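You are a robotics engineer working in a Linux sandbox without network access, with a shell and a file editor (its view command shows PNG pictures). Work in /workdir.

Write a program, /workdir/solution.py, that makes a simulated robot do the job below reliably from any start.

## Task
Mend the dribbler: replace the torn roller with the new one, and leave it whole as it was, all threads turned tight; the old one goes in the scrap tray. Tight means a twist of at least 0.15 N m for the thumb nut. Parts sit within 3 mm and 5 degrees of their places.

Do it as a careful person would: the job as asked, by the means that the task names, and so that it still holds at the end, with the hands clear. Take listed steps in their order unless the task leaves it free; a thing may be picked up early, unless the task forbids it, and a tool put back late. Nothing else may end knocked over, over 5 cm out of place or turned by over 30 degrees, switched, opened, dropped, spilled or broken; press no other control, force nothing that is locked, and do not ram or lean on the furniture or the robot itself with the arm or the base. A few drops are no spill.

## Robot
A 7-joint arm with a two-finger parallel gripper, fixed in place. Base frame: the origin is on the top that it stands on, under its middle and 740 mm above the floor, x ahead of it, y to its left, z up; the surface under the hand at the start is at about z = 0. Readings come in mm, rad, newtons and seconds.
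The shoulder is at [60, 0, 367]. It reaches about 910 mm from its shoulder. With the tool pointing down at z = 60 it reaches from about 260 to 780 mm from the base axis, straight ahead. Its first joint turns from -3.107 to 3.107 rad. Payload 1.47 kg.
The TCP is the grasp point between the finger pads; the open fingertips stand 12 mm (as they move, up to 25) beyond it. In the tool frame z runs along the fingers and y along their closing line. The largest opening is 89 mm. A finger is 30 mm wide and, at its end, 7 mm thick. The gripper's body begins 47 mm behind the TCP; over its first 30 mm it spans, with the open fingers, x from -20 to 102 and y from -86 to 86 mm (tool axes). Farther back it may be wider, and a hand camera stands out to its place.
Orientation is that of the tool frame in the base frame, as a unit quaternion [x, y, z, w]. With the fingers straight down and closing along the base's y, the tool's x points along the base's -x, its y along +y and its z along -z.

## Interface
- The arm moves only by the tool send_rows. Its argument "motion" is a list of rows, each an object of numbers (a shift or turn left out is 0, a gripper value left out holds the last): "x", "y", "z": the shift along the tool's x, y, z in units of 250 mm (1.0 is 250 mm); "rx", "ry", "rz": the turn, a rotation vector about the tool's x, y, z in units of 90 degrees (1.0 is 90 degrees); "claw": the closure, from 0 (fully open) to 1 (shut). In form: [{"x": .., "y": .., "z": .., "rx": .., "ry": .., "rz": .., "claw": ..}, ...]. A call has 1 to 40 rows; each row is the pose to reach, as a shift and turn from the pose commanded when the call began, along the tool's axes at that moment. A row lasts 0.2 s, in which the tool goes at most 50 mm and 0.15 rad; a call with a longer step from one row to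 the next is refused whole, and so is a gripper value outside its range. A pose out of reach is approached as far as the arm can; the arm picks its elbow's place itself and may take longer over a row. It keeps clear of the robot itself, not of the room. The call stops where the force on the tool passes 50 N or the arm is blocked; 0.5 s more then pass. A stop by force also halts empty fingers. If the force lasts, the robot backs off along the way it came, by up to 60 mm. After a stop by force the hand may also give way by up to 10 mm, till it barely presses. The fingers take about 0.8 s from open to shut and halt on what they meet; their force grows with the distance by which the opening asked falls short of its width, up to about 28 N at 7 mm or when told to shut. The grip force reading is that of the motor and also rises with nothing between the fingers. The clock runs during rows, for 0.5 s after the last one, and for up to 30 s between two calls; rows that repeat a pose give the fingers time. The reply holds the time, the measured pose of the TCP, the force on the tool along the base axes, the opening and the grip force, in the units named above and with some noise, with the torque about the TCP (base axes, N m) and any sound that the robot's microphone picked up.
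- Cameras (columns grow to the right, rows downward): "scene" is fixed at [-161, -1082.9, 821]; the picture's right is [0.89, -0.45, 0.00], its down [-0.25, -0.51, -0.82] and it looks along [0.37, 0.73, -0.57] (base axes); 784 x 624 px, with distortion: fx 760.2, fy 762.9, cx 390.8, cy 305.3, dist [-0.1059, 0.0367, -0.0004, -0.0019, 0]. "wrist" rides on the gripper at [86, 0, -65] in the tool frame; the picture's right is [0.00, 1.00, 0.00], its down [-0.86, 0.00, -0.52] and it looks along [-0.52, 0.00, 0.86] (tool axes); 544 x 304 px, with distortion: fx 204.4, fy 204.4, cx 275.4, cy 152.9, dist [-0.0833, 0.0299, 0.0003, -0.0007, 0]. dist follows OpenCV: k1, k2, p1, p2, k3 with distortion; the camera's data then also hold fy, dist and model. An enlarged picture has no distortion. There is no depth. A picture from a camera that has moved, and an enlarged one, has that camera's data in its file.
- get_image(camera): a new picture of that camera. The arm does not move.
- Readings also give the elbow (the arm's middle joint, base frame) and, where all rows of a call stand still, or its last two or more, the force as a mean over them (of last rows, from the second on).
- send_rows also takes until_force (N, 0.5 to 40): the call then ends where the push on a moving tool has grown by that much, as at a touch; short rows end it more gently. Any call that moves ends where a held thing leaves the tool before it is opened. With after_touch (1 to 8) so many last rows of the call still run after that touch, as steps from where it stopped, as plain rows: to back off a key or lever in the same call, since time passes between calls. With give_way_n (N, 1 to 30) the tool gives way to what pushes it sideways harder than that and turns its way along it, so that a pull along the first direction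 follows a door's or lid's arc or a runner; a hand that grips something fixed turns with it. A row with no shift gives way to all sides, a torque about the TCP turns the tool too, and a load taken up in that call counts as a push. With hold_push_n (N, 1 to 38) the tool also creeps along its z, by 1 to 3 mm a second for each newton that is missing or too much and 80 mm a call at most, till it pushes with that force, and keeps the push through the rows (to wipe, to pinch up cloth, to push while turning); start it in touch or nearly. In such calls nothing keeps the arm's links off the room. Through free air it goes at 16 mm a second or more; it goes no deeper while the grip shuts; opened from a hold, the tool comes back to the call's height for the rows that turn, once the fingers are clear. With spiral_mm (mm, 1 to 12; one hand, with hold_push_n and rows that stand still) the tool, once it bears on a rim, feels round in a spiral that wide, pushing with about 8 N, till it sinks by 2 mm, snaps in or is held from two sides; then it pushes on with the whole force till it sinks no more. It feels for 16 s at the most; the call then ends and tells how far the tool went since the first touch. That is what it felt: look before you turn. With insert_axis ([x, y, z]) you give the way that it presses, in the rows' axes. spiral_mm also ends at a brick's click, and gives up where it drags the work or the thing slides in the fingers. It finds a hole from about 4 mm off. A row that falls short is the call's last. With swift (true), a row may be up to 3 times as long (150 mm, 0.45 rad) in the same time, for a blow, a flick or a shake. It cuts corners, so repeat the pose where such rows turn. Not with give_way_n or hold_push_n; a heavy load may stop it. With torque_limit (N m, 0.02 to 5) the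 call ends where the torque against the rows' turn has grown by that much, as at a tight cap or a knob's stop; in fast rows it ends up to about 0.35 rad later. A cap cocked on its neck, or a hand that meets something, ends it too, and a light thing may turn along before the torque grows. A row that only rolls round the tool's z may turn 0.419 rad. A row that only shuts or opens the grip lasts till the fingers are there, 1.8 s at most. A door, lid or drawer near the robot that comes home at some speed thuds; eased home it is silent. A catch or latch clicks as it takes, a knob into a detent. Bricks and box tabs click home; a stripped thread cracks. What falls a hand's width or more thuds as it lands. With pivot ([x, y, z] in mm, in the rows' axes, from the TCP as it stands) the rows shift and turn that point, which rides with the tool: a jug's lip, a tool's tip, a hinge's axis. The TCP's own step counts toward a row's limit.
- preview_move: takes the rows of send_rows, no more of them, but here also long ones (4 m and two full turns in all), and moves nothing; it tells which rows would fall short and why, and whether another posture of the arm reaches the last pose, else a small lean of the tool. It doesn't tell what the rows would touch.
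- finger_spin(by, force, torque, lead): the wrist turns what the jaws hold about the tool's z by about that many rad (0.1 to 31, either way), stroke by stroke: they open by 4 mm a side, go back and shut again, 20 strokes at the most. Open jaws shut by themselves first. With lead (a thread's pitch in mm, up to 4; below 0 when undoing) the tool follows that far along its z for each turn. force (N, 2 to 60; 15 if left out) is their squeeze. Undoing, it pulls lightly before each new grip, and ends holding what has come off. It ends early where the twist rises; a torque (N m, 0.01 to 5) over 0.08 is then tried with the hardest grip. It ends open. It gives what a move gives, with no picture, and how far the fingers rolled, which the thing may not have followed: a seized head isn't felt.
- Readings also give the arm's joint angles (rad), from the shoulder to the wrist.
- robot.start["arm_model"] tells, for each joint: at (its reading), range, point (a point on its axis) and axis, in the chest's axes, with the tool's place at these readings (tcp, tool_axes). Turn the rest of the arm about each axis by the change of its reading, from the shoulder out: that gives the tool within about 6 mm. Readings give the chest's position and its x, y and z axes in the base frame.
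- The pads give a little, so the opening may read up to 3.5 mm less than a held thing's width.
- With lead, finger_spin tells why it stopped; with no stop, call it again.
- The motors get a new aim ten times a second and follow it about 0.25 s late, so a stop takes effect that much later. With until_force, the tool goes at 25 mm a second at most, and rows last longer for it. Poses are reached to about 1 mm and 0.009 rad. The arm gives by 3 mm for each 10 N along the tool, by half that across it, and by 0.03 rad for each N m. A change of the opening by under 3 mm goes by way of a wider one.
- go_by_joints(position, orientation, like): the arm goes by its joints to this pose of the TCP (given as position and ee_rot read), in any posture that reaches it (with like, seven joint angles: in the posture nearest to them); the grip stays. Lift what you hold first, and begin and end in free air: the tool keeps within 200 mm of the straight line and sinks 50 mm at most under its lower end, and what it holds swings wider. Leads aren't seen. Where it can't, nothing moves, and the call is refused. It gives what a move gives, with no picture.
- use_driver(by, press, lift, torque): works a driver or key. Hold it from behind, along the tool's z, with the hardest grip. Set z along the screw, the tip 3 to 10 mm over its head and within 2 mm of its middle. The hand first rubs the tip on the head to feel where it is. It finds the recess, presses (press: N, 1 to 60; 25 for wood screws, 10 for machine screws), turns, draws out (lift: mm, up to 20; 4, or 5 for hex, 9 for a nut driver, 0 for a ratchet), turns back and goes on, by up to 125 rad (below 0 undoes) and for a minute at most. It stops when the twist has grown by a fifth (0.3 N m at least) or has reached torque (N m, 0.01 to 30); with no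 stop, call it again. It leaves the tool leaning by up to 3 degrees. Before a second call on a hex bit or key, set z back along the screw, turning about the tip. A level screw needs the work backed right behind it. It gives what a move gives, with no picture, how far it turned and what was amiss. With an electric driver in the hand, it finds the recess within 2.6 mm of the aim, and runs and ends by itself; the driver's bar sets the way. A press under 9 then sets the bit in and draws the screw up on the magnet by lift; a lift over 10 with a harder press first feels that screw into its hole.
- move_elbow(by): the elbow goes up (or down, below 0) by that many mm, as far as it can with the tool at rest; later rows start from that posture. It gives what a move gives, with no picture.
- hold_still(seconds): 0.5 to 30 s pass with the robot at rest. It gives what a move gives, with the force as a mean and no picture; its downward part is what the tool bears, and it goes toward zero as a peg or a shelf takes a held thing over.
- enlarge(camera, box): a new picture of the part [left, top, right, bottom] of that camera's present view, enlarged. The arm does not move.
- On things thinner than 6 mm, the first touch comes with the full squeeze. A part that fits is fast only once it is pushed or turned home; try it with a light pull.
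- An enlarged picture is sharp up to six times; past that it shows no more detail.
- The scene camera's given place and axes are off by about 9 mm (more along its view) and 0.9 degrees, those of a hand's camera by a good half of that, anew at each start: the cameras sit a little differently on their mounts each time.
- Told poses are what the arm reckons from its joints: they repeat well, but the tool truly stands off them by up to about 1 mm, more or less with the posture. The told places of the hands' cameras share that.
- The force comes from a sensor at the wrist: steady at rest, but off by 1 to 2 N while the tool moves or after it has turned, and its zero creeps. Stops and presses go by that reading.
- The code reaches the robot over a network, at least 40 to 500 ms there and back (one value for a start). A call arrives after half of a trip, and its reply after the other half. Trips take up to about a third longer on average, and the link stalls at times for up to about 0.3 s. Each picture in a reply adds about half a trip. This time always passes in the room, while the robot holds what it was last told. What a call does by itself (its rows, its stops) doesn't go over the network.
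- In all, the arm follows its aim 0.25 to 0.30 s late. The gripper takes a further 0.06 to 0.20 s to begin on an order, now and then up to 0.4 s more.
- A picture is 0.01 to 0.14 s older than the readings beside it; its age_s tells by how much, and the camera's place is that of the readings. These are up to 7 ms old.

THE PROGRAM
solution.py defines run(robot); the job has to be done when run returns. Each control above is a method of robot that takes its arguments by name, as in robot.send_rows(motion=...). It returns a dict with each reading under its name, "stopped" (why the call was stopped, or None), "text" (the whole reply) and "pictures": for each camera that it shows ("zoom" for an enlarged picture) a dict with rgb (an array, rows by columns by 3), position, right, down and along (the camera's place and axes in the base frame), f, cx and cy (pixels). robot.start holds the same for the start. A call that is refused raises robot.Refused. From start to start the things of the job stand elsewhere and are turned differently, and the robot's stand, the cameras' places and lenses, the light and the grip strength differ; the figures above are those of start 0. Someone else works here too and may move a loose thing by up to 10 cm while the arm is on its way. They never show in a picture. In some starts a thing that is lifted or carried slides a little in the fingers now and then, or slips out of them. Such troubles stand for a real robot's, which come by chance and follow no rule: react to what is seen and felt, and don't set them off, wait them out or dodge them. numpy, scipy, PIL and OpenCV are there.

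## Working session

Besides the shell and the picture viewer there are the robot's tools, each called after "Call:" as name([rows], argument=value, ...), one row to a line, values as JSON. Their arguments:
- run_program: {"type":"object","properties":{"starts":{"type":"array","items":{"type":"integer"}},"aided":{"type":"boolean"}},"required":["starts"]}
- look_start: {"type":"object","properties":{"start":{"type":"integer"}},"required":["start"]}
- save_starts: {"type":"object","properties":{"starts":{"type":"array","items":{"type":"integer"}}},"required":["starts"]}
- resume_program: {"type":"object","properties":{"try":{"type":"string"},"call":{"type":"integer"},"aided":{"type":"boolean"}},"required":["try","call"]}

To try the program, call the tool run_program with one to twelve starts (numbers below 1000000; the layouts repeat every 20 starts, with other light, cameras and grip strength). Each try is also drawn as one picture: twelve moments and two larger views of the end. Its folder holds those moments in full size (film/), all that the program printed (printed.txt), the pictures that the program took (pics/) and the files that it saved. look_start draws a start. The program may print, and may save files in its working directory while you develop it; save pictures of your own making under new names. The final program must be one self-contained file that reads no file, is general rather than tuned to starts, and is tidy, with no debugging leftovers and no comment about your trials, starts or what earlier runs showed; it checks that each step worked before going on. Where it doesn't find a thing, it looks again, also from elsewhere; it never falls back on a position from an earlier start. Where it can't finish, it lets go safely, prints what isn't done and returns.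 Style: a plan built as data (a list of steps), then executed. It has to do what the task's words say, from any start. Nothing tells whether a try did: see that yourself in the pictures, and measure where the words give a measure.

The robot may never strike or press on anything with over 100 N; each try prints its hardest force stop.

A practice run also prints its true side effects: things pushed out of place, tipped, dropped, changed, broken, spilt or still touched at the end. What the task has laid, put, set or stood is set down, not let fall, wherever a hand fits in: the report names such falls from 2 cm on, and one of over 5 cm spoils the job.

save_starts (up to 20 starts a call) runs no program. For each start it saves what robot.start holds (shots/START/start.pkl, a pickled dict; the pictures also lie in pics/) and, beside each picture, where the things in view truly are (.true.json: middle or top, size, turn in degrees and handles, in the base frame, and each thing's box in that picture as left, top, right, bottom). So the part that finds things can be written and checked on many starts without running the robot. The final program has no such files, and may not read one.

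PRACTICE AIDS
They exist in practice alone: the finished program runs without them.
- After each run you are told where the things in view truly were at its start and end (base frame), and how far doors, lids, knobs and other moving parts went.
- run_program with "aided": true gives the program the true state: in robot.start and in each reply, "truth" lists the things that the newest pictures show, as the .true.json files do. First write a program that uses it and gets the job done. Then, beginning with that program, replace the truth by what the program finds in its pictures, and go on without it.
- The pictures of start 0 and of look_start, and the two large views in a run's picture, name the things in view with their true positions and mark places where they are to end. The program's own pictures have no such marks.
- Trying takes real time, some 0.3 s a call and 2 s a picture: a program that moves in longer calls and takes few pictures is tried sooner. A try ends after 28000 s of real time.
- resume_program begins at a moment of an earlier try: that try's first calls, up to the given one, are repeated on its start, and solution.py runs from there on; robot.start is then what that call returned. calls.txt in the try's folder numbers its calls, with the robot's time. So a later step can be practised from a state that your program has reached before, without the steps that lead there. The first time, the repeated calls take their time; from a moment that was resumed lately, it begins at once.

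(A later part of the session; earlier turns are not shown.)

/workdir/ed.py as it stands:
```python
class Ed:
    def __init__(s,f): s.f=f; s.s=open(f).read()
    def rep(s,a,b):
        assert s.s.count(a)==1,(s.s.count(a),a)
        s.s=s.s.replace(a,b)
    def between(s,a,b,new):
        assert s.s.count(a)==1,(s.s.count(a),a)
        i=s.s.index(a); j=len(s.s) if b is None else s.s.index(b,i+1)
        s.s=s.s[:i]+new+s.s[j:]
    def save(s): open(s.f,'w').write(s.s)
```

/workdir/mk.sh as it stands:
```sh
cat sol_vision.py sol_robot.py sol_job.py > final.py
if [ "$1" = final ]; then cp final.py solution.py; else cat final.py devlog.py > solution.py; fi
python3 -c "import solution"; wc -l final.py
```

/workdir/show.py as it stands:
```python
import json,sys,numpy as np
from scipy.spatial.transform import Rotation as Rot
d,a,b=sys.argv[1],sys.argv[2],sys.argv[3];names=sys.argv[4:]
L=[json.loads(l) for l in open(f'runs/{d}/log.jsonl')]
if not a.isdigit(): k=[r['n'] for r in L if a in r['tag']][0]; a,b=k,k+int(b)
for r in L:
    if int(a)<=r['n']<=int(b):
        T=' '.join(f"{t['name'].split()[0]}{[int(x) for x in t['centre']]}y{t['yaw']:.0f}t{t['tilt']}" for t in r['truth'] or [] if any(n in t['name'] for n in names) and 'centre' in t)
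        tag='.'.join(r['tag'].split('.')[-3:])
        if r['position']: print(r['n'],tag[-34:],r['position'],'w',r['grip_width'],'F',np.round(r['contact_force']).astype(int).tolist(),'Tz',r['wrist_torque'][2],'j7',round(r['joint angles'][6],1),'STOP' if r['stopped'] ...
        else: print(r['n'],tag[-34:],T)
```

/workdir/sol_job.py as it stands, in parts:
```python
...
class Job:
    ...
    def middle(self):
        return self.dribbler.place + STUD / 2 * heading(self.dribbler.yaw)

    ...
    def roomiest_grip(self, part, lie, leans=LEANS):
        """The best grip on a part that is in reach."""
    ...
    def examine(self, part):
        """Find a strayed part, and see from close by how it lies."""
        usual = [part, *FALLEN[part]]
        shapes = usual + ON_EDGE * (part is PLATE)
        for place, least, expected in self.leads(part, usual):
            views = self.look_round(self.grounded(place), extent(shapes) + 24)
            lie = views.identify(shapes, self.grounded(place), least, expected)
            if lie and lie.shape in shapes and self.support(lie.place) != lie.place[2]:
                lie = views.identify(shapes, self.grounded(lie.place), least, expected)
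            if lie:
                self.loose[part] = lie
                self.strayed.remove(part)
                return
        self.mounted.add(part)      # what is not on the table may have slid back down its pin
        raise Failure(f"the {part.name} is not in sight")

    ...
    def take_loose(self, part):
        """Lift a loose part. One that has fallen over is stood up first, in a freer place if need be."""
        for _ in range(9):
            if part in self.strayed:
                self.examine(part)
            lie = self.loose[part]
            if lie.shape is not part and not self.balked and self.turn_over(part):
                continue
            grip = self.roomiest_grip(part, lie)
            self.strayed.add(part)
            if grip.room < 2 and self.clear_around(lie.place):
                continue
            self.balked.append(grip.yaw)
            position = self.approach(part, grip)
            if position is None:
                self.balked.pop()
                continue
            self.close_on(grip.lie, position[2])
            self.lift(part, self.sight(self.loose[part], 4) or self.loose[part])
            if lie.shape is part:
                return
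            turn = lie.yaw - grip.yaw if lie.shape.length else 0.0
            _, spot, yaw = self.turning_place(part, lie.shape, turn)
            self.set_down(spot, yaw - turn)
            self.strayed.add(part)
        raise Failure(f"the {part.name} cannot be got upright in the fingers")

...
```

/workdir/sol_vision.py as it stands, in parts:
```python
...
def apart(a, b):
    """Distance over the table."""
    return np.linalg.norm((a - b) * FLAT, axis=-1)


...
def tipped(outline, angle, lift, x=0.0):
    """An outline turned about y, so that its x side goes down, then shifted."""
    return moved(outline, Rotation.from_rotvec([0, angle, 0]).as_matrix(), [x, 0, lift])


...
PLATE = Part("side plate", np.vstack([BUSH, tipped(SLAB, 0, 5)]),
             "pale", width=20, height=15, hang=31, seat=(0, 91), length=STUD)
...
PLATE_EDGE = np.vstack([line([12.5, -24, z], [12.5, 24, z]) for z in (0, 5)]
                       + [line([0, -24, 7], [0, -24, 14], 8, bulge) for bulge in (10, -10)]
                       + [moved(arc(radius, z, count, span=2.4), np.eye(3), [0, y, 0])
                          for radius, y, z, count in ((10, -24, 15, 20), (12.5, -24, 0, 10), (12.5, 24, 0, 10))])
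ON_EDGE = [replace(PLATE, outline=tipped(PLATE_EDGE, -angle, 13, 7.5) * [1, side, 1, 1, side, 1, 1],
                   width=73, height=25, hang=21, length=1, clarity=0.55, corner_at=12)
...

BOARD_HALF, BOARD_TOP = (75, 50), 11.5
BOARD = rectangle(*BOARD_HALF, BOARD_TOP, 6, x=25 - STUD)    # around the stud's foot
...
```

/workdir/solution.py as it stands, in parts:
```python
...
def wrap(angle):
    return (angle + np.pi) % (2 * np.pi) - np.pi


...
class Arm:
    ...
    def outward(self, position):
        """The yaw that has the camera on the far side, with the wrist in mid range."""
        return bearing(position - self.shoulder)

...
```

View /workdir/m.png

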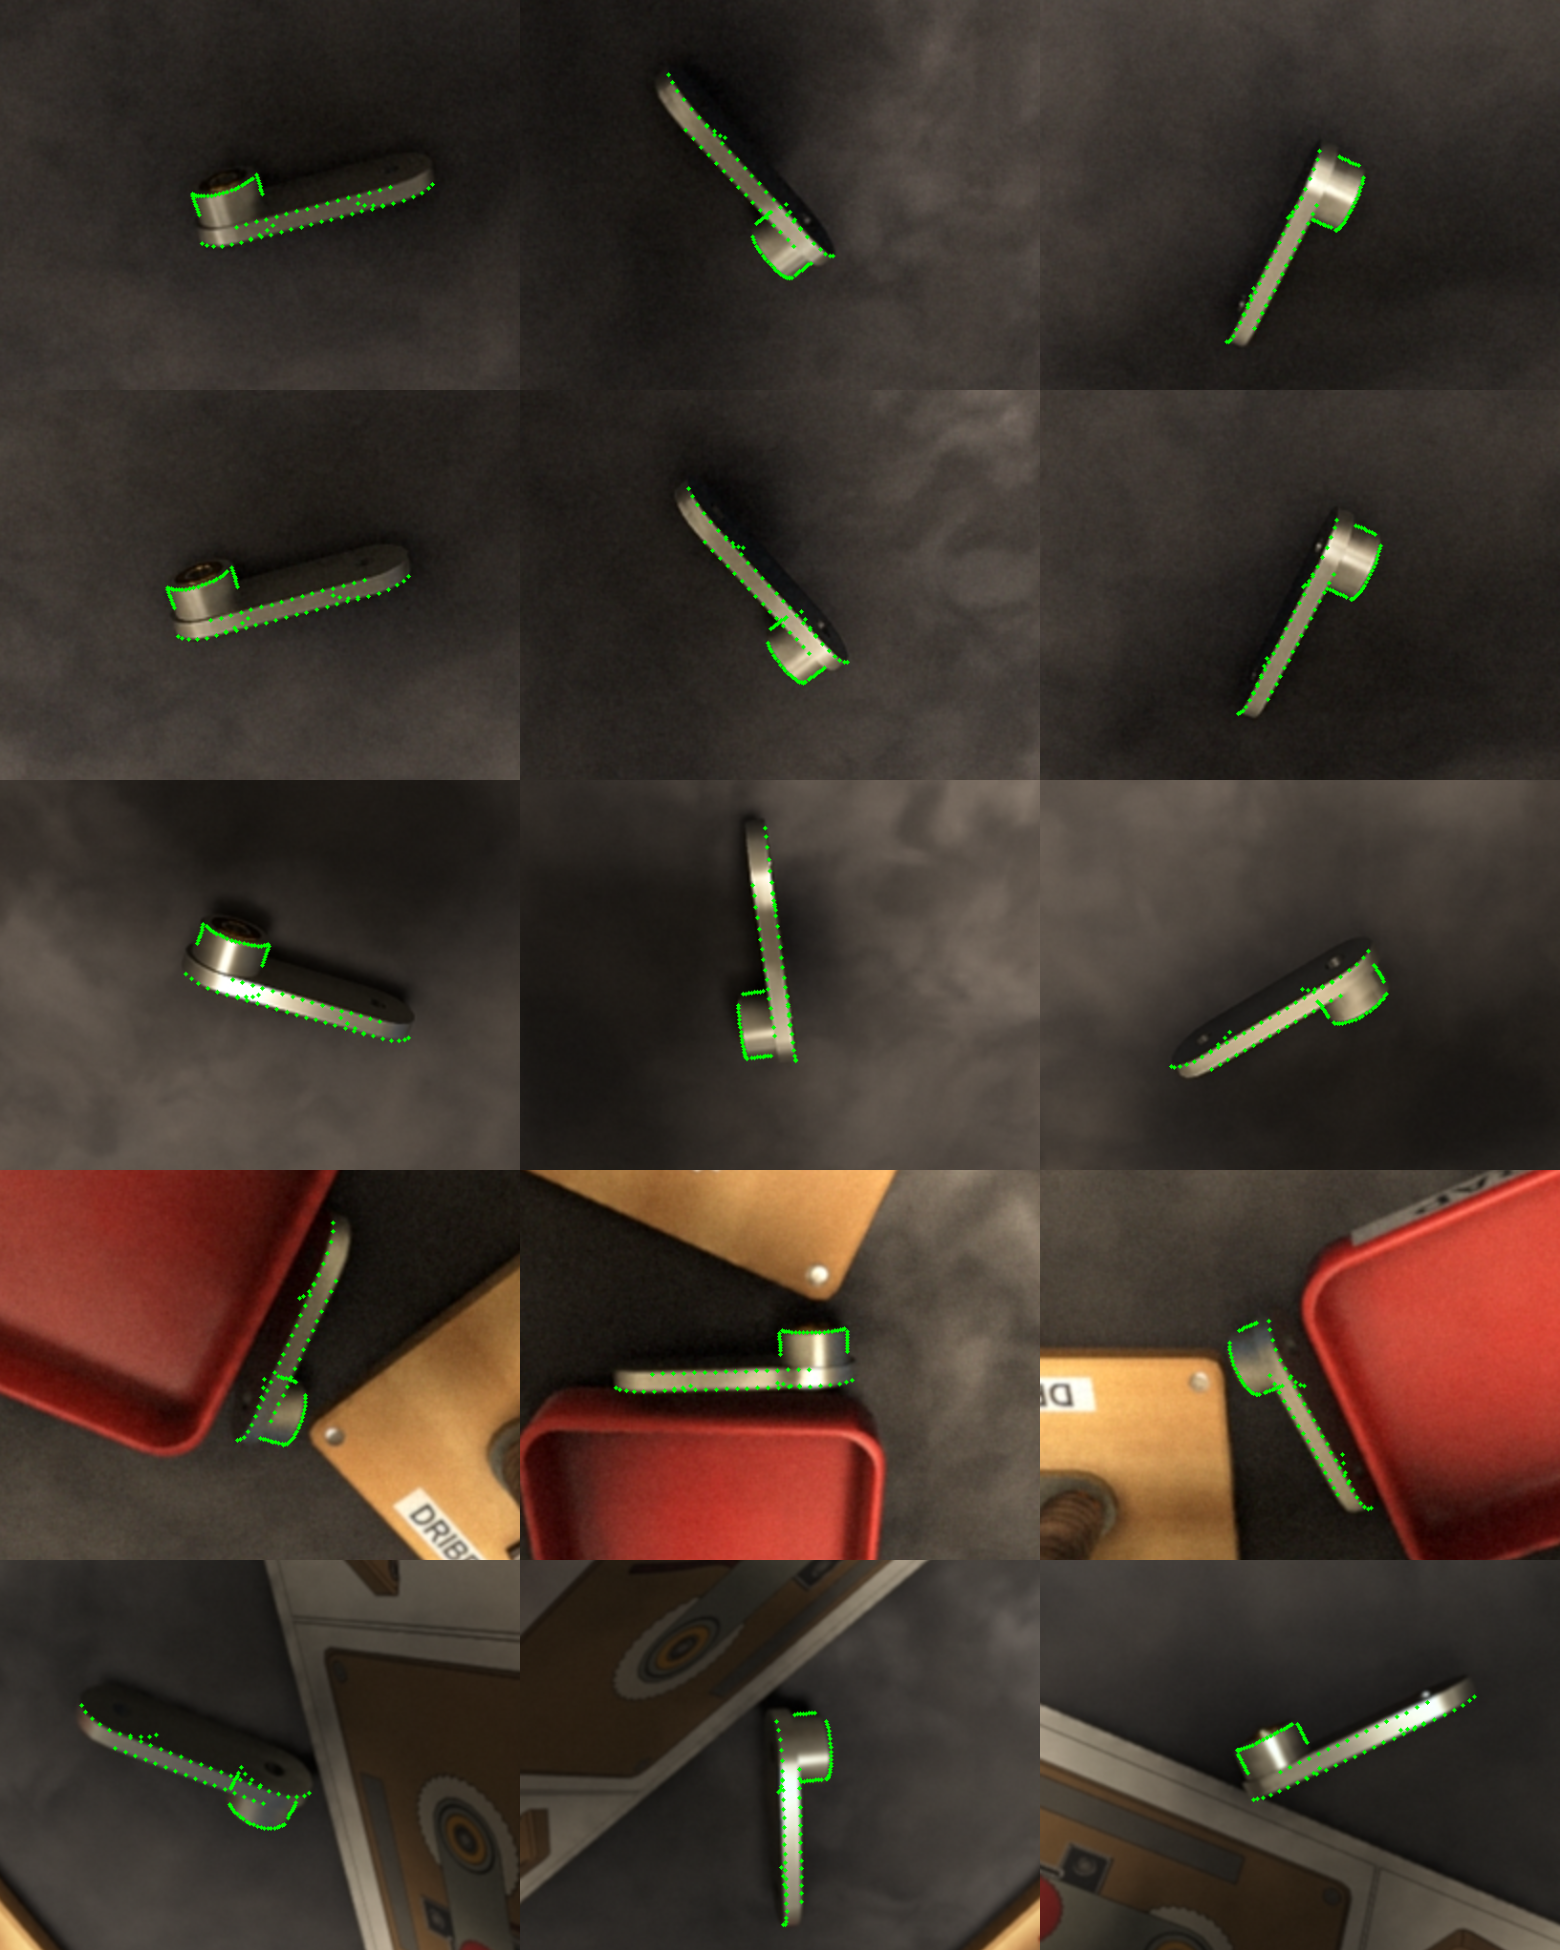

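```bash
cd /workdir; cat > e22.py <<'E'
from ed import Ed
v=Ed('sol_vision.py')
v.between('ON_EDGE = ','BOARD_HALF, BOARD_TOP','''ON_EDGE = [replace(PLATE, outline=tipped(PLATE_EDGE, -1.67, 13, 7.5) * [1, side, 1, 1, side, 1, 1],
                   width=73, height=25, hang=21, length=1, clarity=0.55, corner_at=12) for side in (1, -1)]

''')
v.save()
j=Ed('sol_job.py')
j.rep('''            if position is None:
                self.balked.pop()
''','''            if position is None:
''')
j.rep('''            if lie:
                self.loose[part] = lie
''','''            if lie and apart(lie.place, self.middle()) > 25:      # the motor there looks much like a roller
                self.loose[part] = lie
''')
j.save()
E
python3 e22.py; sh mk.sh; cat devtest2.py >> solution.py; python3 show.py 034_start571 1141 1214 side | cut -c1-150 | grep -E "awkward|tip" | tail -14
```

```text
1553 final.py
1189 awkward.set_down.travel [459.8, -359.9, 162.0] w 20.8 F [0, 0, -1] Tz -0.02 j7 0.1  side[473, -379, 139]y-56t2 
1190 awkward.set_down.to_height [459.4, -360.7, 66.8] w 20.8 F [0, 0, -1] Tz -0.02 j7 -0.0  side[473, -380, 43]y-56t2 
1192 awkward.set_down.open [459.6, -360.6, 29.9] w 36.0 F [0, 0, 0] Tz 0.0 j7 -0.1  side[473, -380, 8]y-56t0 
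1193 awkward.set_down.to_height [458.9, -360.7, 65.1] w 36.0 F [0, 0, 0] Tz 0.0 j7 -0.0  side[473, -380, 8]y-56t0 
1194 tip.travel.to_height [458.4, -359.6, 154.4] w 36.0 F [0, 0, 0] Tz 0.01 j7 0.1  side[473, -380, 8]y-56t0 
1195 awkward.tip.travel [461.1, -385.7, 155.4] w 88.8 F [0, 0, 0] Tz 0.0 j7 -1.4  side[473, -380, 8]y-56t0 
1196 awkward.tip [461.2, -385.9, 155.4] w 88.8 F [0, 0, 0] Tz 0.04 j7 -2.4  side[473, -380, 8]y-56t0 
1197 awkward.tip.to_height [460.9, -386.1, 60.1] w 88.8 F [0, 0, 0] Tz -0.02 j7 -2.5  side[473, -380, 8]y-56t0 
1198 tip.feel_to.to_height [461.4, -386.9, 20.7] w 88.8 F [0, 0, 0] Tz 0.0 j7 -2.6  side[473, -380, 8]y-56t0 
1199 awkward.tip.shift [461.3, -386.5, 21.5] w 88.8 F [0, 0, 0] Tz 0.02 j7 -2.6  side[473, -380, 8]y-56t0 
1200 awkward.tip.grip [460.9, -386.2, 24.7] w 0.0 F [-4, 3, 9] Tz 0.05 j7 -2.6  side[507, -386, 8]y-44t0 
1201 awkward.tip.open [460.7, -386.3, 24.7] w 88.8 F [0, 0, 0] Tz -0.01 j7 -2.6  side[507, -386, 8]y-44t0 
1202 awkward.tip.to_height [460.9, -385.9, 155.2] w 88.8 F [0, 0, 0] Tz 0.02 j7 -2.4  side[507, -386, 8]y-44t0 
1203 awkward.tip [460.7, -385.8, 154.9] w 88.8 F [0, 0, 0] Tz 0.0 j7 -1.4  side[507, -386, 8]y-44t0 
```

Call:
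run_program(starts=[571,574,582,588], aided=true)

```text
start 571: the program ran to its end; ended at 1070 s after 581 calls; force stops 0; side effects: none; picture: runs/035_start571/film.png
truly, at the start (base frame, mm): new roller middle [550.0, -344.0, 28.0], turned -107.0 degrees; drive gear middle [492.0, -180.0, 84.0], turned -45.0 degrees; side plate middle [508.0, -197.0, 98.0], turned -45.0 degrees; thumb nut middle [525.0, -214.0, 104.0], turned -45.0 degrees; torn roller middle [492.0, -180.0, 49.0], turned -45.0 degrees; scrap tray top [339.0, -146.0, 4.0], turned -49.0 degrees; scrap tray middle [339.0, -146.0, 15.0], turned -49.0 degrees
truly, at the end (base frame, mm): new roller middle [492.0, -180.0, 49.0], turned -61.0 degrees; drive gear middle [492.0, -180.0, 84.0], turned -36.0 degrees; side plate middle [509.0, -197.0, 98.0], turned -45.0 degrees; thumb nut middle [412.0, -297.0, 8.0], turned 8.0 degrees; torn roller middle [339.0, -146.0, 32.0], turned -119.0 degrees; scrap tray top [340.0, -147.0, 4.0], turned -49.0 degrees; scrap tray middle [340.0, -147.0, 15.0], turned -49.0 degrees; leaflet middle [651.0, 58.0, 133.0], turned -58.0 degrees
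ex 1 [90] 167; w56 l0.00 s8 r0 put torn roller: the torn roller did not come to rest at the expected height
w56 l0.00 s0 r26 ex 1 [90] 211; w20 l0.00 s0 r20 ex 1 [90] 235; ex 0 [0] 256; ex 1 [90] 310; w56 l0.00 s8 r0 
PUT new roller [(90, [-26, 3, 22])] 325; ex 1 [90] 345; w20 l0.00 s0 r-43 fit the new roller: the hand met something over the new roller
ex 1 [90] 359; w56 l0.00 s0 r-10 ex 1 [90] 383; ex 0 [180] 404; 
PUT side plate [(90, [121, -180, 13])] 467; ex 3 [90] 488; w73 l0.00 s0 r38 ex 3 [90] 514; ex 0 [0] 534; ex 0 [0] 563; The dribbler is mended and the torn roller is in the scrap tray.
t 1069.6 calls 581

start 574: the program ran to its end; ended at 1213 s after 573 calls; force stops 0; side effects: none; picture: runs/035_start574/film.png
truly, at the start (base frame, mm): new roller middle [452.0, -31.0, 28.0], turned -68.0 degrees; drive gear middle [375.0, 170.0, 84.0], turned 0.0 degrees; side plate middle [399.0, 170.0, 98.0], turned 0.0 degrees; thumb nut middle [423.0, 170.0, 104.0], turned 0.0 degrees; torn roller middle [375.0, 170.0, 49.0], turned 0.0 degrees; scrap tray top [227.0, 184.0, 4.0], turned 7.0 degrees
truly, at the end (base frame, mm): new roller middle [375.0, 170.0, 49.0], turned -18.0 degrees; drive gear middle [375.0, 170.0, 84.0], turned 1.0 degrees; side plate middle [399.0, 170.0, 98.0], turned 0.0 degrees; thumb nut middle [400.0, 34.0, 8.0], turned 48.0 degrees; torn roller middle [244.0, 211.0, 32.0], turned -7.0 degrees; scrap tray top [227.0, 184.0, 4.0], turned 7.0 degrees; scrap tray middle [227.0, 184.0, 15.0], turned 7.0 degrees; leaflet middle [351.0, 389.0, 133.0], turned -2.0 degrees
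ex 1 [90] 167; w56 l0.00 s8 r0 
PUT torn roller [(90, [-158, 84, 10])] 181; ex 1 [90] 208; w20 l0.00 s0 r-12 put the torn roller in the scrap tray: the fingers met something on their way down to the torn roller
ex 1 [90] 224; w56 l0.00 s0 r0 ex 1 [90] 246; ex 0 [0] 267; ex 1 [90] 320; w56 l0.00 s8 r0 
PUT new roller [(90, [-23, -23, 22])] 335; ex 1 [90] 366; w20 l0.00 s0 r-33 fit the new roller: the hand met something over the new roller
ex 1 [90] 379; w56 l0.00 s0 r-6 ex 1 [90] 401; ex 0 [180] 422; 
PUT side plate [(90, [114, -159, 13])] 488; ex 4 [90] 512; w73 l0.00 s0 r29 ex 4 [90] 535; ex 0 [0] 555; The dribbler is mended and the torn roller is in the scrap tray.
t 1212.5 calls 573

start 582: the program ran to its end; ended at 1104 s after 582 calls; force stops 0; side effects: none; picture: runs/035_start582/film.png
truly, at the start (base frame, mm): new roller middle [294.0, -248.0, 28.0], turned -167.0 degrees; drive gear middle [230.0, -425.0, 84.0], turned 90.0 degrees; side plate middle [230.0, -401.0, 98.0], turned 90.0 degrees; thumb nut middle [230.0, -377.0, 104.0], turned 90.0 degrees; torn roller middle [230.0, -425.0, 49.0], turned 90.0 degrees; scrap tray top [304.0, -597.0, 4.0], turned 117.0 degrees
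truly, at the end (base frame, mm): new roller middle [230.0, -425.0, 49.0], turned 106.0 degrees; drive gear middle [230.0, -425.0, 84.0], turned 90.0 degrees; side plate middle [230.0, -400.0, 98.0], turned 90.0 degrees; thumb nut middle [366.0, -401.0, 8.0], turned -178.0 degrees; torn roller middle [299.0, -595.0, 32.0], turned -171.0 degrees; scrap tray top [302.0, -602.0, 4.0], turned 117.0 degrees; scrap tray middle [302.0, -602.0, 15.0], turned 117.0 degrees; leaflet middle [-36.0, -467.0, 133.0], turned 98.0 degrees
ex 1 [90] 168; w56 l0.00 s8 r0 
PUT torn roller [(90, [-210, -14, 9])] 182; ex 1 [90] 211; w20 l0.00 s0 r-6 put the torn roller in the scrap tray: the fingers closed to 23 mm instead of 20 mm
ex 1 [90] 229; w56 l0.00 s8 r4 put the torn roller in the scrap tray: the fingers met something on their way down to the torn roller
ex 1 [90] 245; w56 l0.00 s8 r4 ex 1 [90] 267; ex 0 [180] 288; ex 1 [90] 343; w56 l0.00 s8 r0 
PUT new roller [(90, [-21, 15, 21])] 357; ex 1 [90] 380; w20 l0.00 s0 r-42 fit the new roller: the hand met something over the new roller
ex 1 [90] 393; w56 l0.00 s0 r-11 ex 1 [90] 415; ex 0 [180] 436; 
PUT side plate [(90, [122, -193, 12])] 501; ex 3 [90] 521; w73 l0.00 s0 r74 ex 3 [90] 544; ex 0 [0] 565; The dribbler is mended and the torn roller is in the scrap tray.
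t 1103.7 calls 582

start 588: the program ran to its end; ended at 1314 s after 605 calls; force stops 0; side effects: none; picture: runs/035_start588/film.png
truly, at the start (base frame, mm): new roller middle [194.0, -470.0, 28.0], turned -135.0 degrees; drive gear middle [170.0, -325.0, 84.0], turned -90.0 degrees; side plate middle [170.0, -349.0, 98.0], turned -90.0 degrees; thumb nut middle [170.0, -373.0, 104.0], turned -90.0 degrees; torn roller middle [170.0, -325.0, 49.0], turned -90.0 degrees; scrap tray top [176.0, -166.0, 4.0], turned -79.0 degrees; leaflet middle [451.0, -329.0, 133.0], turned -103.0 degrees; scrap tray middle [176.0, -166.0, 15.0], turned -79.0 degrees
truly, at the end (base frame, mm): new roller middle [170.0, -325.0, 49.0], turned 134.0 degrees; drive gear middle [170.0, -325.0, 84.0], turned -94.0 degrees; side plate middle [170.0, -349.0, 98.0], turned -90.0 degrees; thumb nut middle [34.0, -350.0, 8.0], turned -33.0 degrees; torn roller middle [197.0, -194.0, 32.0], turned -131.0 degrees; scrap tray top [176.0, -166.0, 4.0], turned -79.0 degrees; scrap tray middle [176.0, -166.0, 15.0], turned -79.0 degrees; leaflet middle [451.0, -329.0, 133.0], turned -103.0 degrees
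ex 1 [90] 169; w56 l0.00 s8 r0 
PUT torn roller [(90, [-87, 44, 10])] 183; ex 1 [90] 205; w56 l0.00 s8 r6 ex 1 [90] 228; w20 l0.00 s0 r64 ex 1 [90] 252; ex 0 [0] 272; ex 1 [90] 325; w56 l0.00 s8 r0 
PUT new roller [(90, [-21, 21, 22])] 340; ex 1 [90] 349; w20 l0.00 s0 r-44 fit the new roller: the hand met something over the new roller
ex 1 [90] 362; w56 l0.00 s0 r-7 ex 1 [90] 387; w20 l0.00 s0 r64 ex 1 [90] 412; ex 0 [0] 432; 
PUT side plate [(90, [118, -161, 13])] 495; ex 4 [90] 516; w73 l0.00 s0 r37 ex 4 [90] 539; ex 0 [0] 561; ex 0 [0] 587; The dribbler is mended and the torn roller is in the scrap tray.
t 1313.5 calls 605
```

```bash
cd /workdir; cat > e23.py <<'E'
from ed import Ed
j=Ed('sol_job.py')
j.between("        return (3 * abs(wrap(yaw - self.arm.outward(place)))","    def roomiest_grip(",'''        cramped = 40 * (room < 4) - min(room, 25) - 2 * min(room, 0)
        return (3 * abs(wrap(yaw - self.arm.outward(place))) + 2 * abs(shift) + 25 * bool(lean) + 20 * abs(lean)
                + 0.2 * shape.width + awry * (shape is PLATE) + 20 * (balks + hidden) + cramped)

''')
j.save()
E
python3 e23.py; sh mk.sh; cat devdrop.py >> solution.py; mkdir -p bak/c9; cp sol_*.py bak/c9; awk 'length>120{print FILENAME":"FNR": "length}' sol_*.py
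```

```text
1554 final.py
sol_job.py:331: 123
```

Call:
run_program(starts=[581,583,586,589,592,597], aided=true)

```text
start 581: the program ran to its end; ended at 1721 s after 958 calls; force stops 0; side effects: none; picture: runs/036_start581/film.png
truly, at the start (base frame, mm): new roller middle [430.0, -73.0, 28.0], turned -117.0 degrees; drive gear middle [385.0, -145.0, 84.0], turned -45.0 degrees; side plate middle [402.0, -162.0, 98.0], turned -45.0 degrees; thumb nut middle [419.0, -179.0, 104.0], turned -45.0 degrees; torn roller middle [385.0, -145.0, 49.0], turned -45.0 degrees; scrap tray top [313.0, -30.0, 4.0], turned -64.0 degrees; scrap tray middle [313.0, -30.0, 15.0], turned -64.0 degrees
truly, at the end (base frame, mm): new roller middle [386.0, -145.0, 49.0], turned -175.0 degrees; drive gear middle [386.0, -145.0, 84.0], turned -17.0 degrees; side plate middle [403.0, -162.0, 98.0], turned -45.0 degrees; thumb nut middle [419.0, -179.0, 104.0], turned 133.0 degrees; torn roller middle [338.0, -28.0, 32.0], turned -51.0 degrees; scrap tray top [313.0, -30.0, 4.0], turned -64.0 degrees; scrap tray middle [313.0, -30.0, 15.0], turned -64.0 degrees; leaflet middle [550.0, 50.0, 133.0], turned -51.0 degrees

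DROP thumb n 109 [(180, [152, -86, 8])]; ex 1 [180] 130; ex 1 [180] 153; ex 2 [90] 174; ex 2 [90] 199; ex 0 [0] 219; 
DROP side n 244 [(101, [24, -109, 12])]; ex 4 [101] 267; ex 4 [101] 292; ex 4 [101] 315; ex 0 [0] 338; 
DROP drive n 364 [(0, [67, -146, 7])]; ex 0 [0] 388; 
DROP torn n 413 [(90, [-40, 61, 10])]; ex P [90] 437; ex 1 [90] 463; put the torn roller in the scrap tray: the fingers met something on their way down to the torn roller
ex 1 [90] 481; ex 1 [90] 506; ex 0 [] 526; 
DROP new n 557 [(0, [-56, -138, 28])]; ex 0 [0] 577; 
DROP drive n 606 [(0, [74, -131, 7])]; ex 0 [0] 627; 
DROP side n 657 [(169, [-68, -87, 5])]; ex 2 [169] 680; ex 2 [169] 704; ex 0 [0] 724; 
DROP thumb n 755 [(180, [120, 20, 8])]; ex 1 [180] 777; ex 1 [180] 800; ex 2 [90] 822; ex 2 [90] 847; ex 0 [0] 867; The dribbler is mended and the torn roller is in the scrap tray.
t 1720.5 calls 958

start 583: the program ran to its end; ended at 1439 s after 780 calls; force stops 0; side effects: dribbler nut on the floor; picture: runs/036_start583/film.png
truly, at the start (base frame, mm): new roller middle [422.0, -195.0, 28.0], turned 142.0 degrees; drive gear middle [421.0, -39.0, 84.0], turned -45.0 degrees; side plate middle [438.0, -56.0, 98.0], turned -45.0 degrees; thumb nut middle [455.0, -73.0, 104.0], turned -45.0 degrees; torn roller middle [421.0, -39.0, 49.0], turned -45.0 degrees; scrap tray top [291.0, 121.0, 4.0], turned -82.0 degrees; leaflet middle [586.0, 158.0, 133.0], turned -47.0 degrees; scrap tray middle [291.0, 121.0, 15.0], turned -82.0 degrees
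truly, at the end (base frame, mm): new roller middle [420.0, -39.0, 49.0], turned -30.0 degrees; drive gear middle [421.0, -39.0, 84.0], turned 161.0 degrees; side plate middle [437.0, -56.0, 98.0], turned -45.0 degrees; torn roller middle [309.0, 130.0, 32.0], turned -88.0 degrees; scrap tray top [291.0, 121.0, 4.0], turned -82.0 degrees; leaflet middle [586.0, 158.0, 133.0], turned -47.0 degrees; scrap tray middle [291.0, 121.0, 15.0], turned -82.0 degrees

DROP thumb n 106 [(180, [-119, -291, 8])]; ex 1 [180] 127; ex 1 [180] 150; ex 2 [90] 171; ex 2 [90] 194; ex 0 [0] 215; 
DROP side n 240 [(0, [67, -78, 8])]; ex 0 [0] 249; 
DROP drive n 274 [(0, [26, -79, 7])]; ex 0 [0] 294; 
DROP torn n 319 [(90, [-90, -20, 10])]; ex 1 [90] 341; ex 1 [90] 365; ex 0 [180] 387; 
DROP new n 418 [(90, [45, -103, 10])]; ex 1 [90] 438; ex 1 [90] 460; ex 0 [0] 482; 
DROP drive n 511 [(0, [37, -124, 7])]; ex 0 [0] 531; 
DROP side n 560 [(101, [73, -184, 12])]; ex 3 [101] 582; ex 3 [101] 606; ex 0 [0] 627; 
DROP thumb n 659 [(90, [-137, -511, -728])]; ex P [90] 700; start the thumb nut on its thread: a pose is out of reach
draw back: a pose is out of reach
draw back: a pose is out of reach
start the thumb nut on its thread: a pose is out of reach
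draw back: a pose is out of reach
draw back: a pose is out of reach
start the thumb nut on its thread: a pose is out of reach
draw back: a pose is out of reach
draw back: a pose is out of reach
start the thumb nut on its thread: a pose is out of reach
draw back: a pose is out of reach
draw back: a pose is out of reach
start the thumb nut on its thread: a pose is out of reach
draw back: a pose is out of reach
draw back: a pose is out of reach
start the thumb nut on its thread: a pose is out of reach
draw back: a pose is out of reach
draw back: a pose is out of reach
Not done: start the thumb nut on its thread; run the thumb nut down; tighten the thumb nut; check the dribbler with the hand clear
t 1438.5 calls 780

start 586: the program ran to its end; ended at 1725 s after 899 calls; force stops 0; side effects: none; picture: runs/036_start586/film.png
truly, at the start (base frame, mm): new roller middle [539.0, -274.0, 28.0], turned 95.0 degrees; drive gear middle [491.0, -109.0, 84.0], turned -45.0 degrees; side plate middle [508.0, -126.0, 98.0], turned -45.0 degrees; thumb nut middle [525.0, -143.0, 104.0], turned -45.0 degrees; torn roller middle [491.0, -109.0, 49.0], turned -45.0 degrees; scrap tray top [349.0, 39.0, 4.0], turned -61.0 degrees
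truly, at the end (base frame, mm): new roller middle [492.0, -109.0, 49.0], turned 111.0 degrees; drive gear middle [492.0, -109.0, 84.0], turned 156.0 degrees; side plate middle [509.0, -127.0, 98.0], turned -45.0 degrees; thumb nut middle [525.0, -143.0, 104.0], turned -131.0 degrees; torn roller middle [352.0, 44.0, 32.0], turned -158.0 degrees; scrap tray top [349.0, 39.0, 4.0], turned -61.0 degrees; leaflet middle [698.0, 42.0, 133.0], turned -49.0 degrees; scrap tray middle [349.0, 39.0, 15.0], turned -61.0 degrees

DROP thumb n 108 [(0, [152, -120, 8])]; ex 0 [0] 129; 
DROP side n 155 [(0, [-129, -59, 8])]; ex 0 [0] 176; lay the side plate aside: the part slipped out of the fingers
ex 0 [0] 198; 
DROP drive n 223 [(180, [-13, -70, 7])]; ex 1 [180] 247; ex 1 [180] 270; ex 2 [90] 292; ex 2 [90] 315; ex 2 [90] 339; ex 2 [90] 362; ex 0 [0] 383; 
DROP torn n 409 [(90, [-172, -134, 10])]; ex 1 [90] 429; ex 1 [90] 452; ex 0 [0] 472; 
DROP new n 503 [(0, [90, -72, 28])]; ex 0 [0] 525; 
DROP drive n 555 [(0, [-25, -122, 7])]; ex 0 [0] 575; ex 0 [0] 598; 
DROP side n 628 [(169, [5, -203, 5])]; ex 2 [169] 649; ex 2 [169] 675; ex 0 [0] 695; fit the side plate: the part slipped out of the fingers
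ex 0 [0] 713; 
DROP thumb n 742 [(51, [-29, -93, 11])]; ex 3 [51] 763; ex 3 [52] 787; ex 0 [0] 808; The dribbler is mended and the torn roller is in the scrap tray.
t 1724.9 calls 899

start 589: the program ran to its end; ended at 1584 s after 851 calls; force stops 0; side effects: none; picture: runs/036_start589/film.png
truly, at the start (base frame, mm): new roller middle [739.0, -339.0, 28.0], turned 19.0 degrees; drive gear middle [527.0, -145.0, 84.0], turned -45.0 degrees; side plate middle [544.0, -162.0, 98.0], turned -45.0 degrees; thumb nut middle [561.0, -179.0, 104.0], turned -45.0 degrees; torn roller middle [527.0, -145.0, 49.0], turned -45.0 degrees; scrap tray top [315.0, -52.0, 4.0], turned -63.0 degrees
truly, at the end (base frame, mm): new roller middle [527.0, -145.0, 49.0], turned 149.0 degrees; drive gear middle [527.0, -145.0, 84.0], turned -70.0 degrees; side plate middle [544.0, -162.0, 98.0], turned -45.0 degrees; thumb nut middle [561.0, -179.0, 104.0], turned -79.0 degrees; torn roller middle [337.0, -51.0, 32.0], turned -106.0 degrees; scrap tray top [314.0, -50.0, 4.0], turned -64.0 degrees; leaflet middle [703.0, 51.0, 133.0], turned -35.0 degrees; scrap tray middle [314.0, -50.0, 15.0], turned -64.0 degrees

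DROP thumb n 107 [(51, [2, -91, 11])]; ex 3 [51] 127; lay the thumb nut aside: the part slipped out of the fingers
ex P [148] 158; ex 1 [180] 182; ex 2 [90] 203; ex 0 [0] 224; 
DROP side n 250 [(0, [-167, -167, 8])]; ex 0 [0] 270; 
DROP drive n 295 [(180, [90, -175, 7])]; ex 1 [180] 315; ex 2 [90] 336; ex 0 [0] 357; lay the drive gear aside: the part slipped out of the fingers
ex 0 [0] 377; 
DROP torn n 402 [(0, [-122, -35, 28])]; ex 0 [0] 422; ex 0 [0] 451; 
DROP new n 463 [(90, [97, -62, 10])]; ex 1 [90] 484; ex 1 [90] 507; ex 0 [0] 528; 
DROP drive n 557 [(0, [54, -98, 7])]; ex 0 [0] 578; 
DROP side n 609 [(0, [-56, -122, 8])]; ex 0 [0] 630; ex 0 [0] 659; 
DROP thumb n 690 [(51, [-4, -107, 11])]; ex 3 [51] 712; ex 3 [52] 735; ex 0 [0] 755; The dribbler is mended and the torn roller is in the scrap tray.
t 1584.3 calls 851

start 592: the program ran to its end; ended at 1533 s after 844 calls; force stops 0; side effects: roller torn was dropped, not set down; picture: runs/036_start592/film.png
truly, at the start (base frame, mm): new roller middle [515.0, -347.0, 28.0], turned -136.0 degrees; drive gear middle [421.0, -251.0, 84.0], turned -45.0 degrees; side plate middle [438.0, -268.0, 98.0], turned -45.0 degrees; thumb nut middle [455.0, -285.0, 104.0], turned -45.0 degrees; torn roller middle [421.0, -251.0, 49.0], turned -45.0 degrees; scrap tray top [218.0, -231.0, 4.0], turned -29.0 degrees; leaflet middle [636.0, -185.0, 133.0], turned -40.0 degrees
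truly, at the end (base frame, mm): new roller middle [421.0, -251.0, 49.0], turned 119.0 degrees; drive gear middle [421.0, -251.0, 84.0], turned 63.0 degrees; side plate middle [438.0, -268.0, 98.0], turned -45.0 degrees; thumb nut middle [455.0, -285.0, 104.0], turned 32.0 degrees; torn roller middle [218.0, -232.0, 32.0], turned -48.0 degrees; scrap tray top [217.0, -230.0, 4.0], turned -28.0 degrees; leaflet middle [636.0, -185.0, 133.0], turned -40.0 degrees; scrap tray middle [217.0, -230.0, 15.0], turned -28.0 degrees

DROP thumb n 106 [(180, [59, -29, 20])]; ex 1 [180] 127; ex 1 [180] 152; ex 2 [90] 187; ex 0 [0] 208; 
DROP side n 234 [(0, [73, -74, 8])]; ex 0 [0] 242; 
DROP drive n 267 [(0, [-107, -13, 7])]; ex 0 [0] 276; 
DROP torn n 303 [(0, [-145, -95, 32])]; ex 0 [0] 324; 
DROP new n 355 [(90, [100, 33, 10])]; ex 1 [90] 376; ex 1 [90] 400; ex 0 [0] 420; 
DROP drive n 450 [(180, [-166, 28, 7])]; ex 1 [180] 471; ex 1 [180] 496; ex 2 [90] 516; ex 2 [90] 539; ex 0 [0] 560; 
DROP side n 589 [(146, [-140, -78, 22])]; ex P [146] 609; ex 2 [169] 633; ex 0 [0] 653; 
DROP thumb n 685 [(90, [-53, -347, 12])]; ex 2 [90] 707; ex 2 [90] 731; ex 0 [0] 751; The dribbler is mended and the torn roller is in the scrap tray.
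t 1532.7 calls 844

start 597: the program ran to its end; ended at 1477 s after 767 calls; force stops 0; side effects: none; picture: runs/036_start597/film.png
truly, at the start (base frame, mm): new roller middle [320.0, -121.0, 28.0], turned -169.0 degrees; drive gear middle [456.0, -74.0, 84.0], turned -45.0 degrees; side plate middle [473.0, -91.0, 98.0], turned -45.0 degrees; thumb nut middle [490.0, -108.0, 104.0], turned -45.0 degrees; torn roller middle [456.0, -74.0, 49.0], turned -45.0 degrees; scrap tray top [343.0, 71.0, 4.0], turned -45.0 degrees; leaflet middle [567.0, 104.0, 133.0], turned -42.0 degrees; scrap tray middle [343.0, 71.0, 15.0], turned -45.0 degrees
truly, at the end (base frame, mm): new roller middle [313.0, -332.0, 10.0], turned 92.0 degrees; drive gear middle [508.0, -272.0, 7.0], turned 91.0 degrees; side plate middle [360.0, -187.0, 8.0], turned -44.0 degrees; thumb nut middle [413.0, -202.0, 8.0], turned 34.0 degrees; torn roller middle [340.0, 78.0, 32.0], turned -150.0 degrees; scrap tray top [343.0, 71.0, 4.0], turned -45.0 degrees

DROP thumb n 107 [(180, [-62, -70, 8])]; ex 1 [180] 128; ex 1 [180] 151; ex 2 [90] 173; ex 2 [90] 211; ex 0 [0] 231; 
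DROP side n 256 [(147, [18, -133, 8])]; ex P [147] 278; ex P [147] 302; ex P [147] 334; lay the side plate aside: the fingers closed to 15 mm instead of 25 mm
ex 4 [90] 352; lay the side plate aside: the part slipped out of the fingers
ex 1 [169] 369; lay the side plate aside: the fingers closed to 11 mm instead of 25 mm
ex 4 [101] 386; lay the side plate aside: the part slipped out of the fingers
ex 4 [101] 405; ex 4 [101] 428; ex 0 [0] 450; 
DROP drive n 477 [(0, [2, -278, 7])]; ex 0 [0] 516; 
DROP torn n 542 [(90, [-227, 16, 14])]; ex 1 [90] 573; ex 1 [90] 595; ex 0 [180] 616; 
DROP new n 648 [(90, [-26, -41, 22])]; ex 1 [90] 670; fit the new roller: a pose is out of reach
draw back: a pose is out of reach
draw back: a pose is out of reach
fit the new roller: a pose is out of reach
draw back: a pose is out of reach
draw back: a pose is out of reach
fit the new roller: a pose is out of reach
draw back: a pose is out of reach
draw back: a pose is out of reach
fit the new roller: a pose is out of reach
draw back: a pose is out of reach
draw back: a pose is out of reach
fit the new roller: a pose is out of reach
draw back: a pose is out of reach
draw back: a pose is out of reach
fit the new roller: a pose is out of reach
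draw back: a pose is out of reach
draw back: a pose is out of reach
let go: a pose is out of reach
Not done: fit the new roller; drop drive gear; fit the drive gear; drop side plate; fit the side plate; drop thumb nut; start the thumb nut on its thread; run the thumb nut down; tighten the thumb nut; check the dribbler with the hand clear
t 1476.5 calls 767
```

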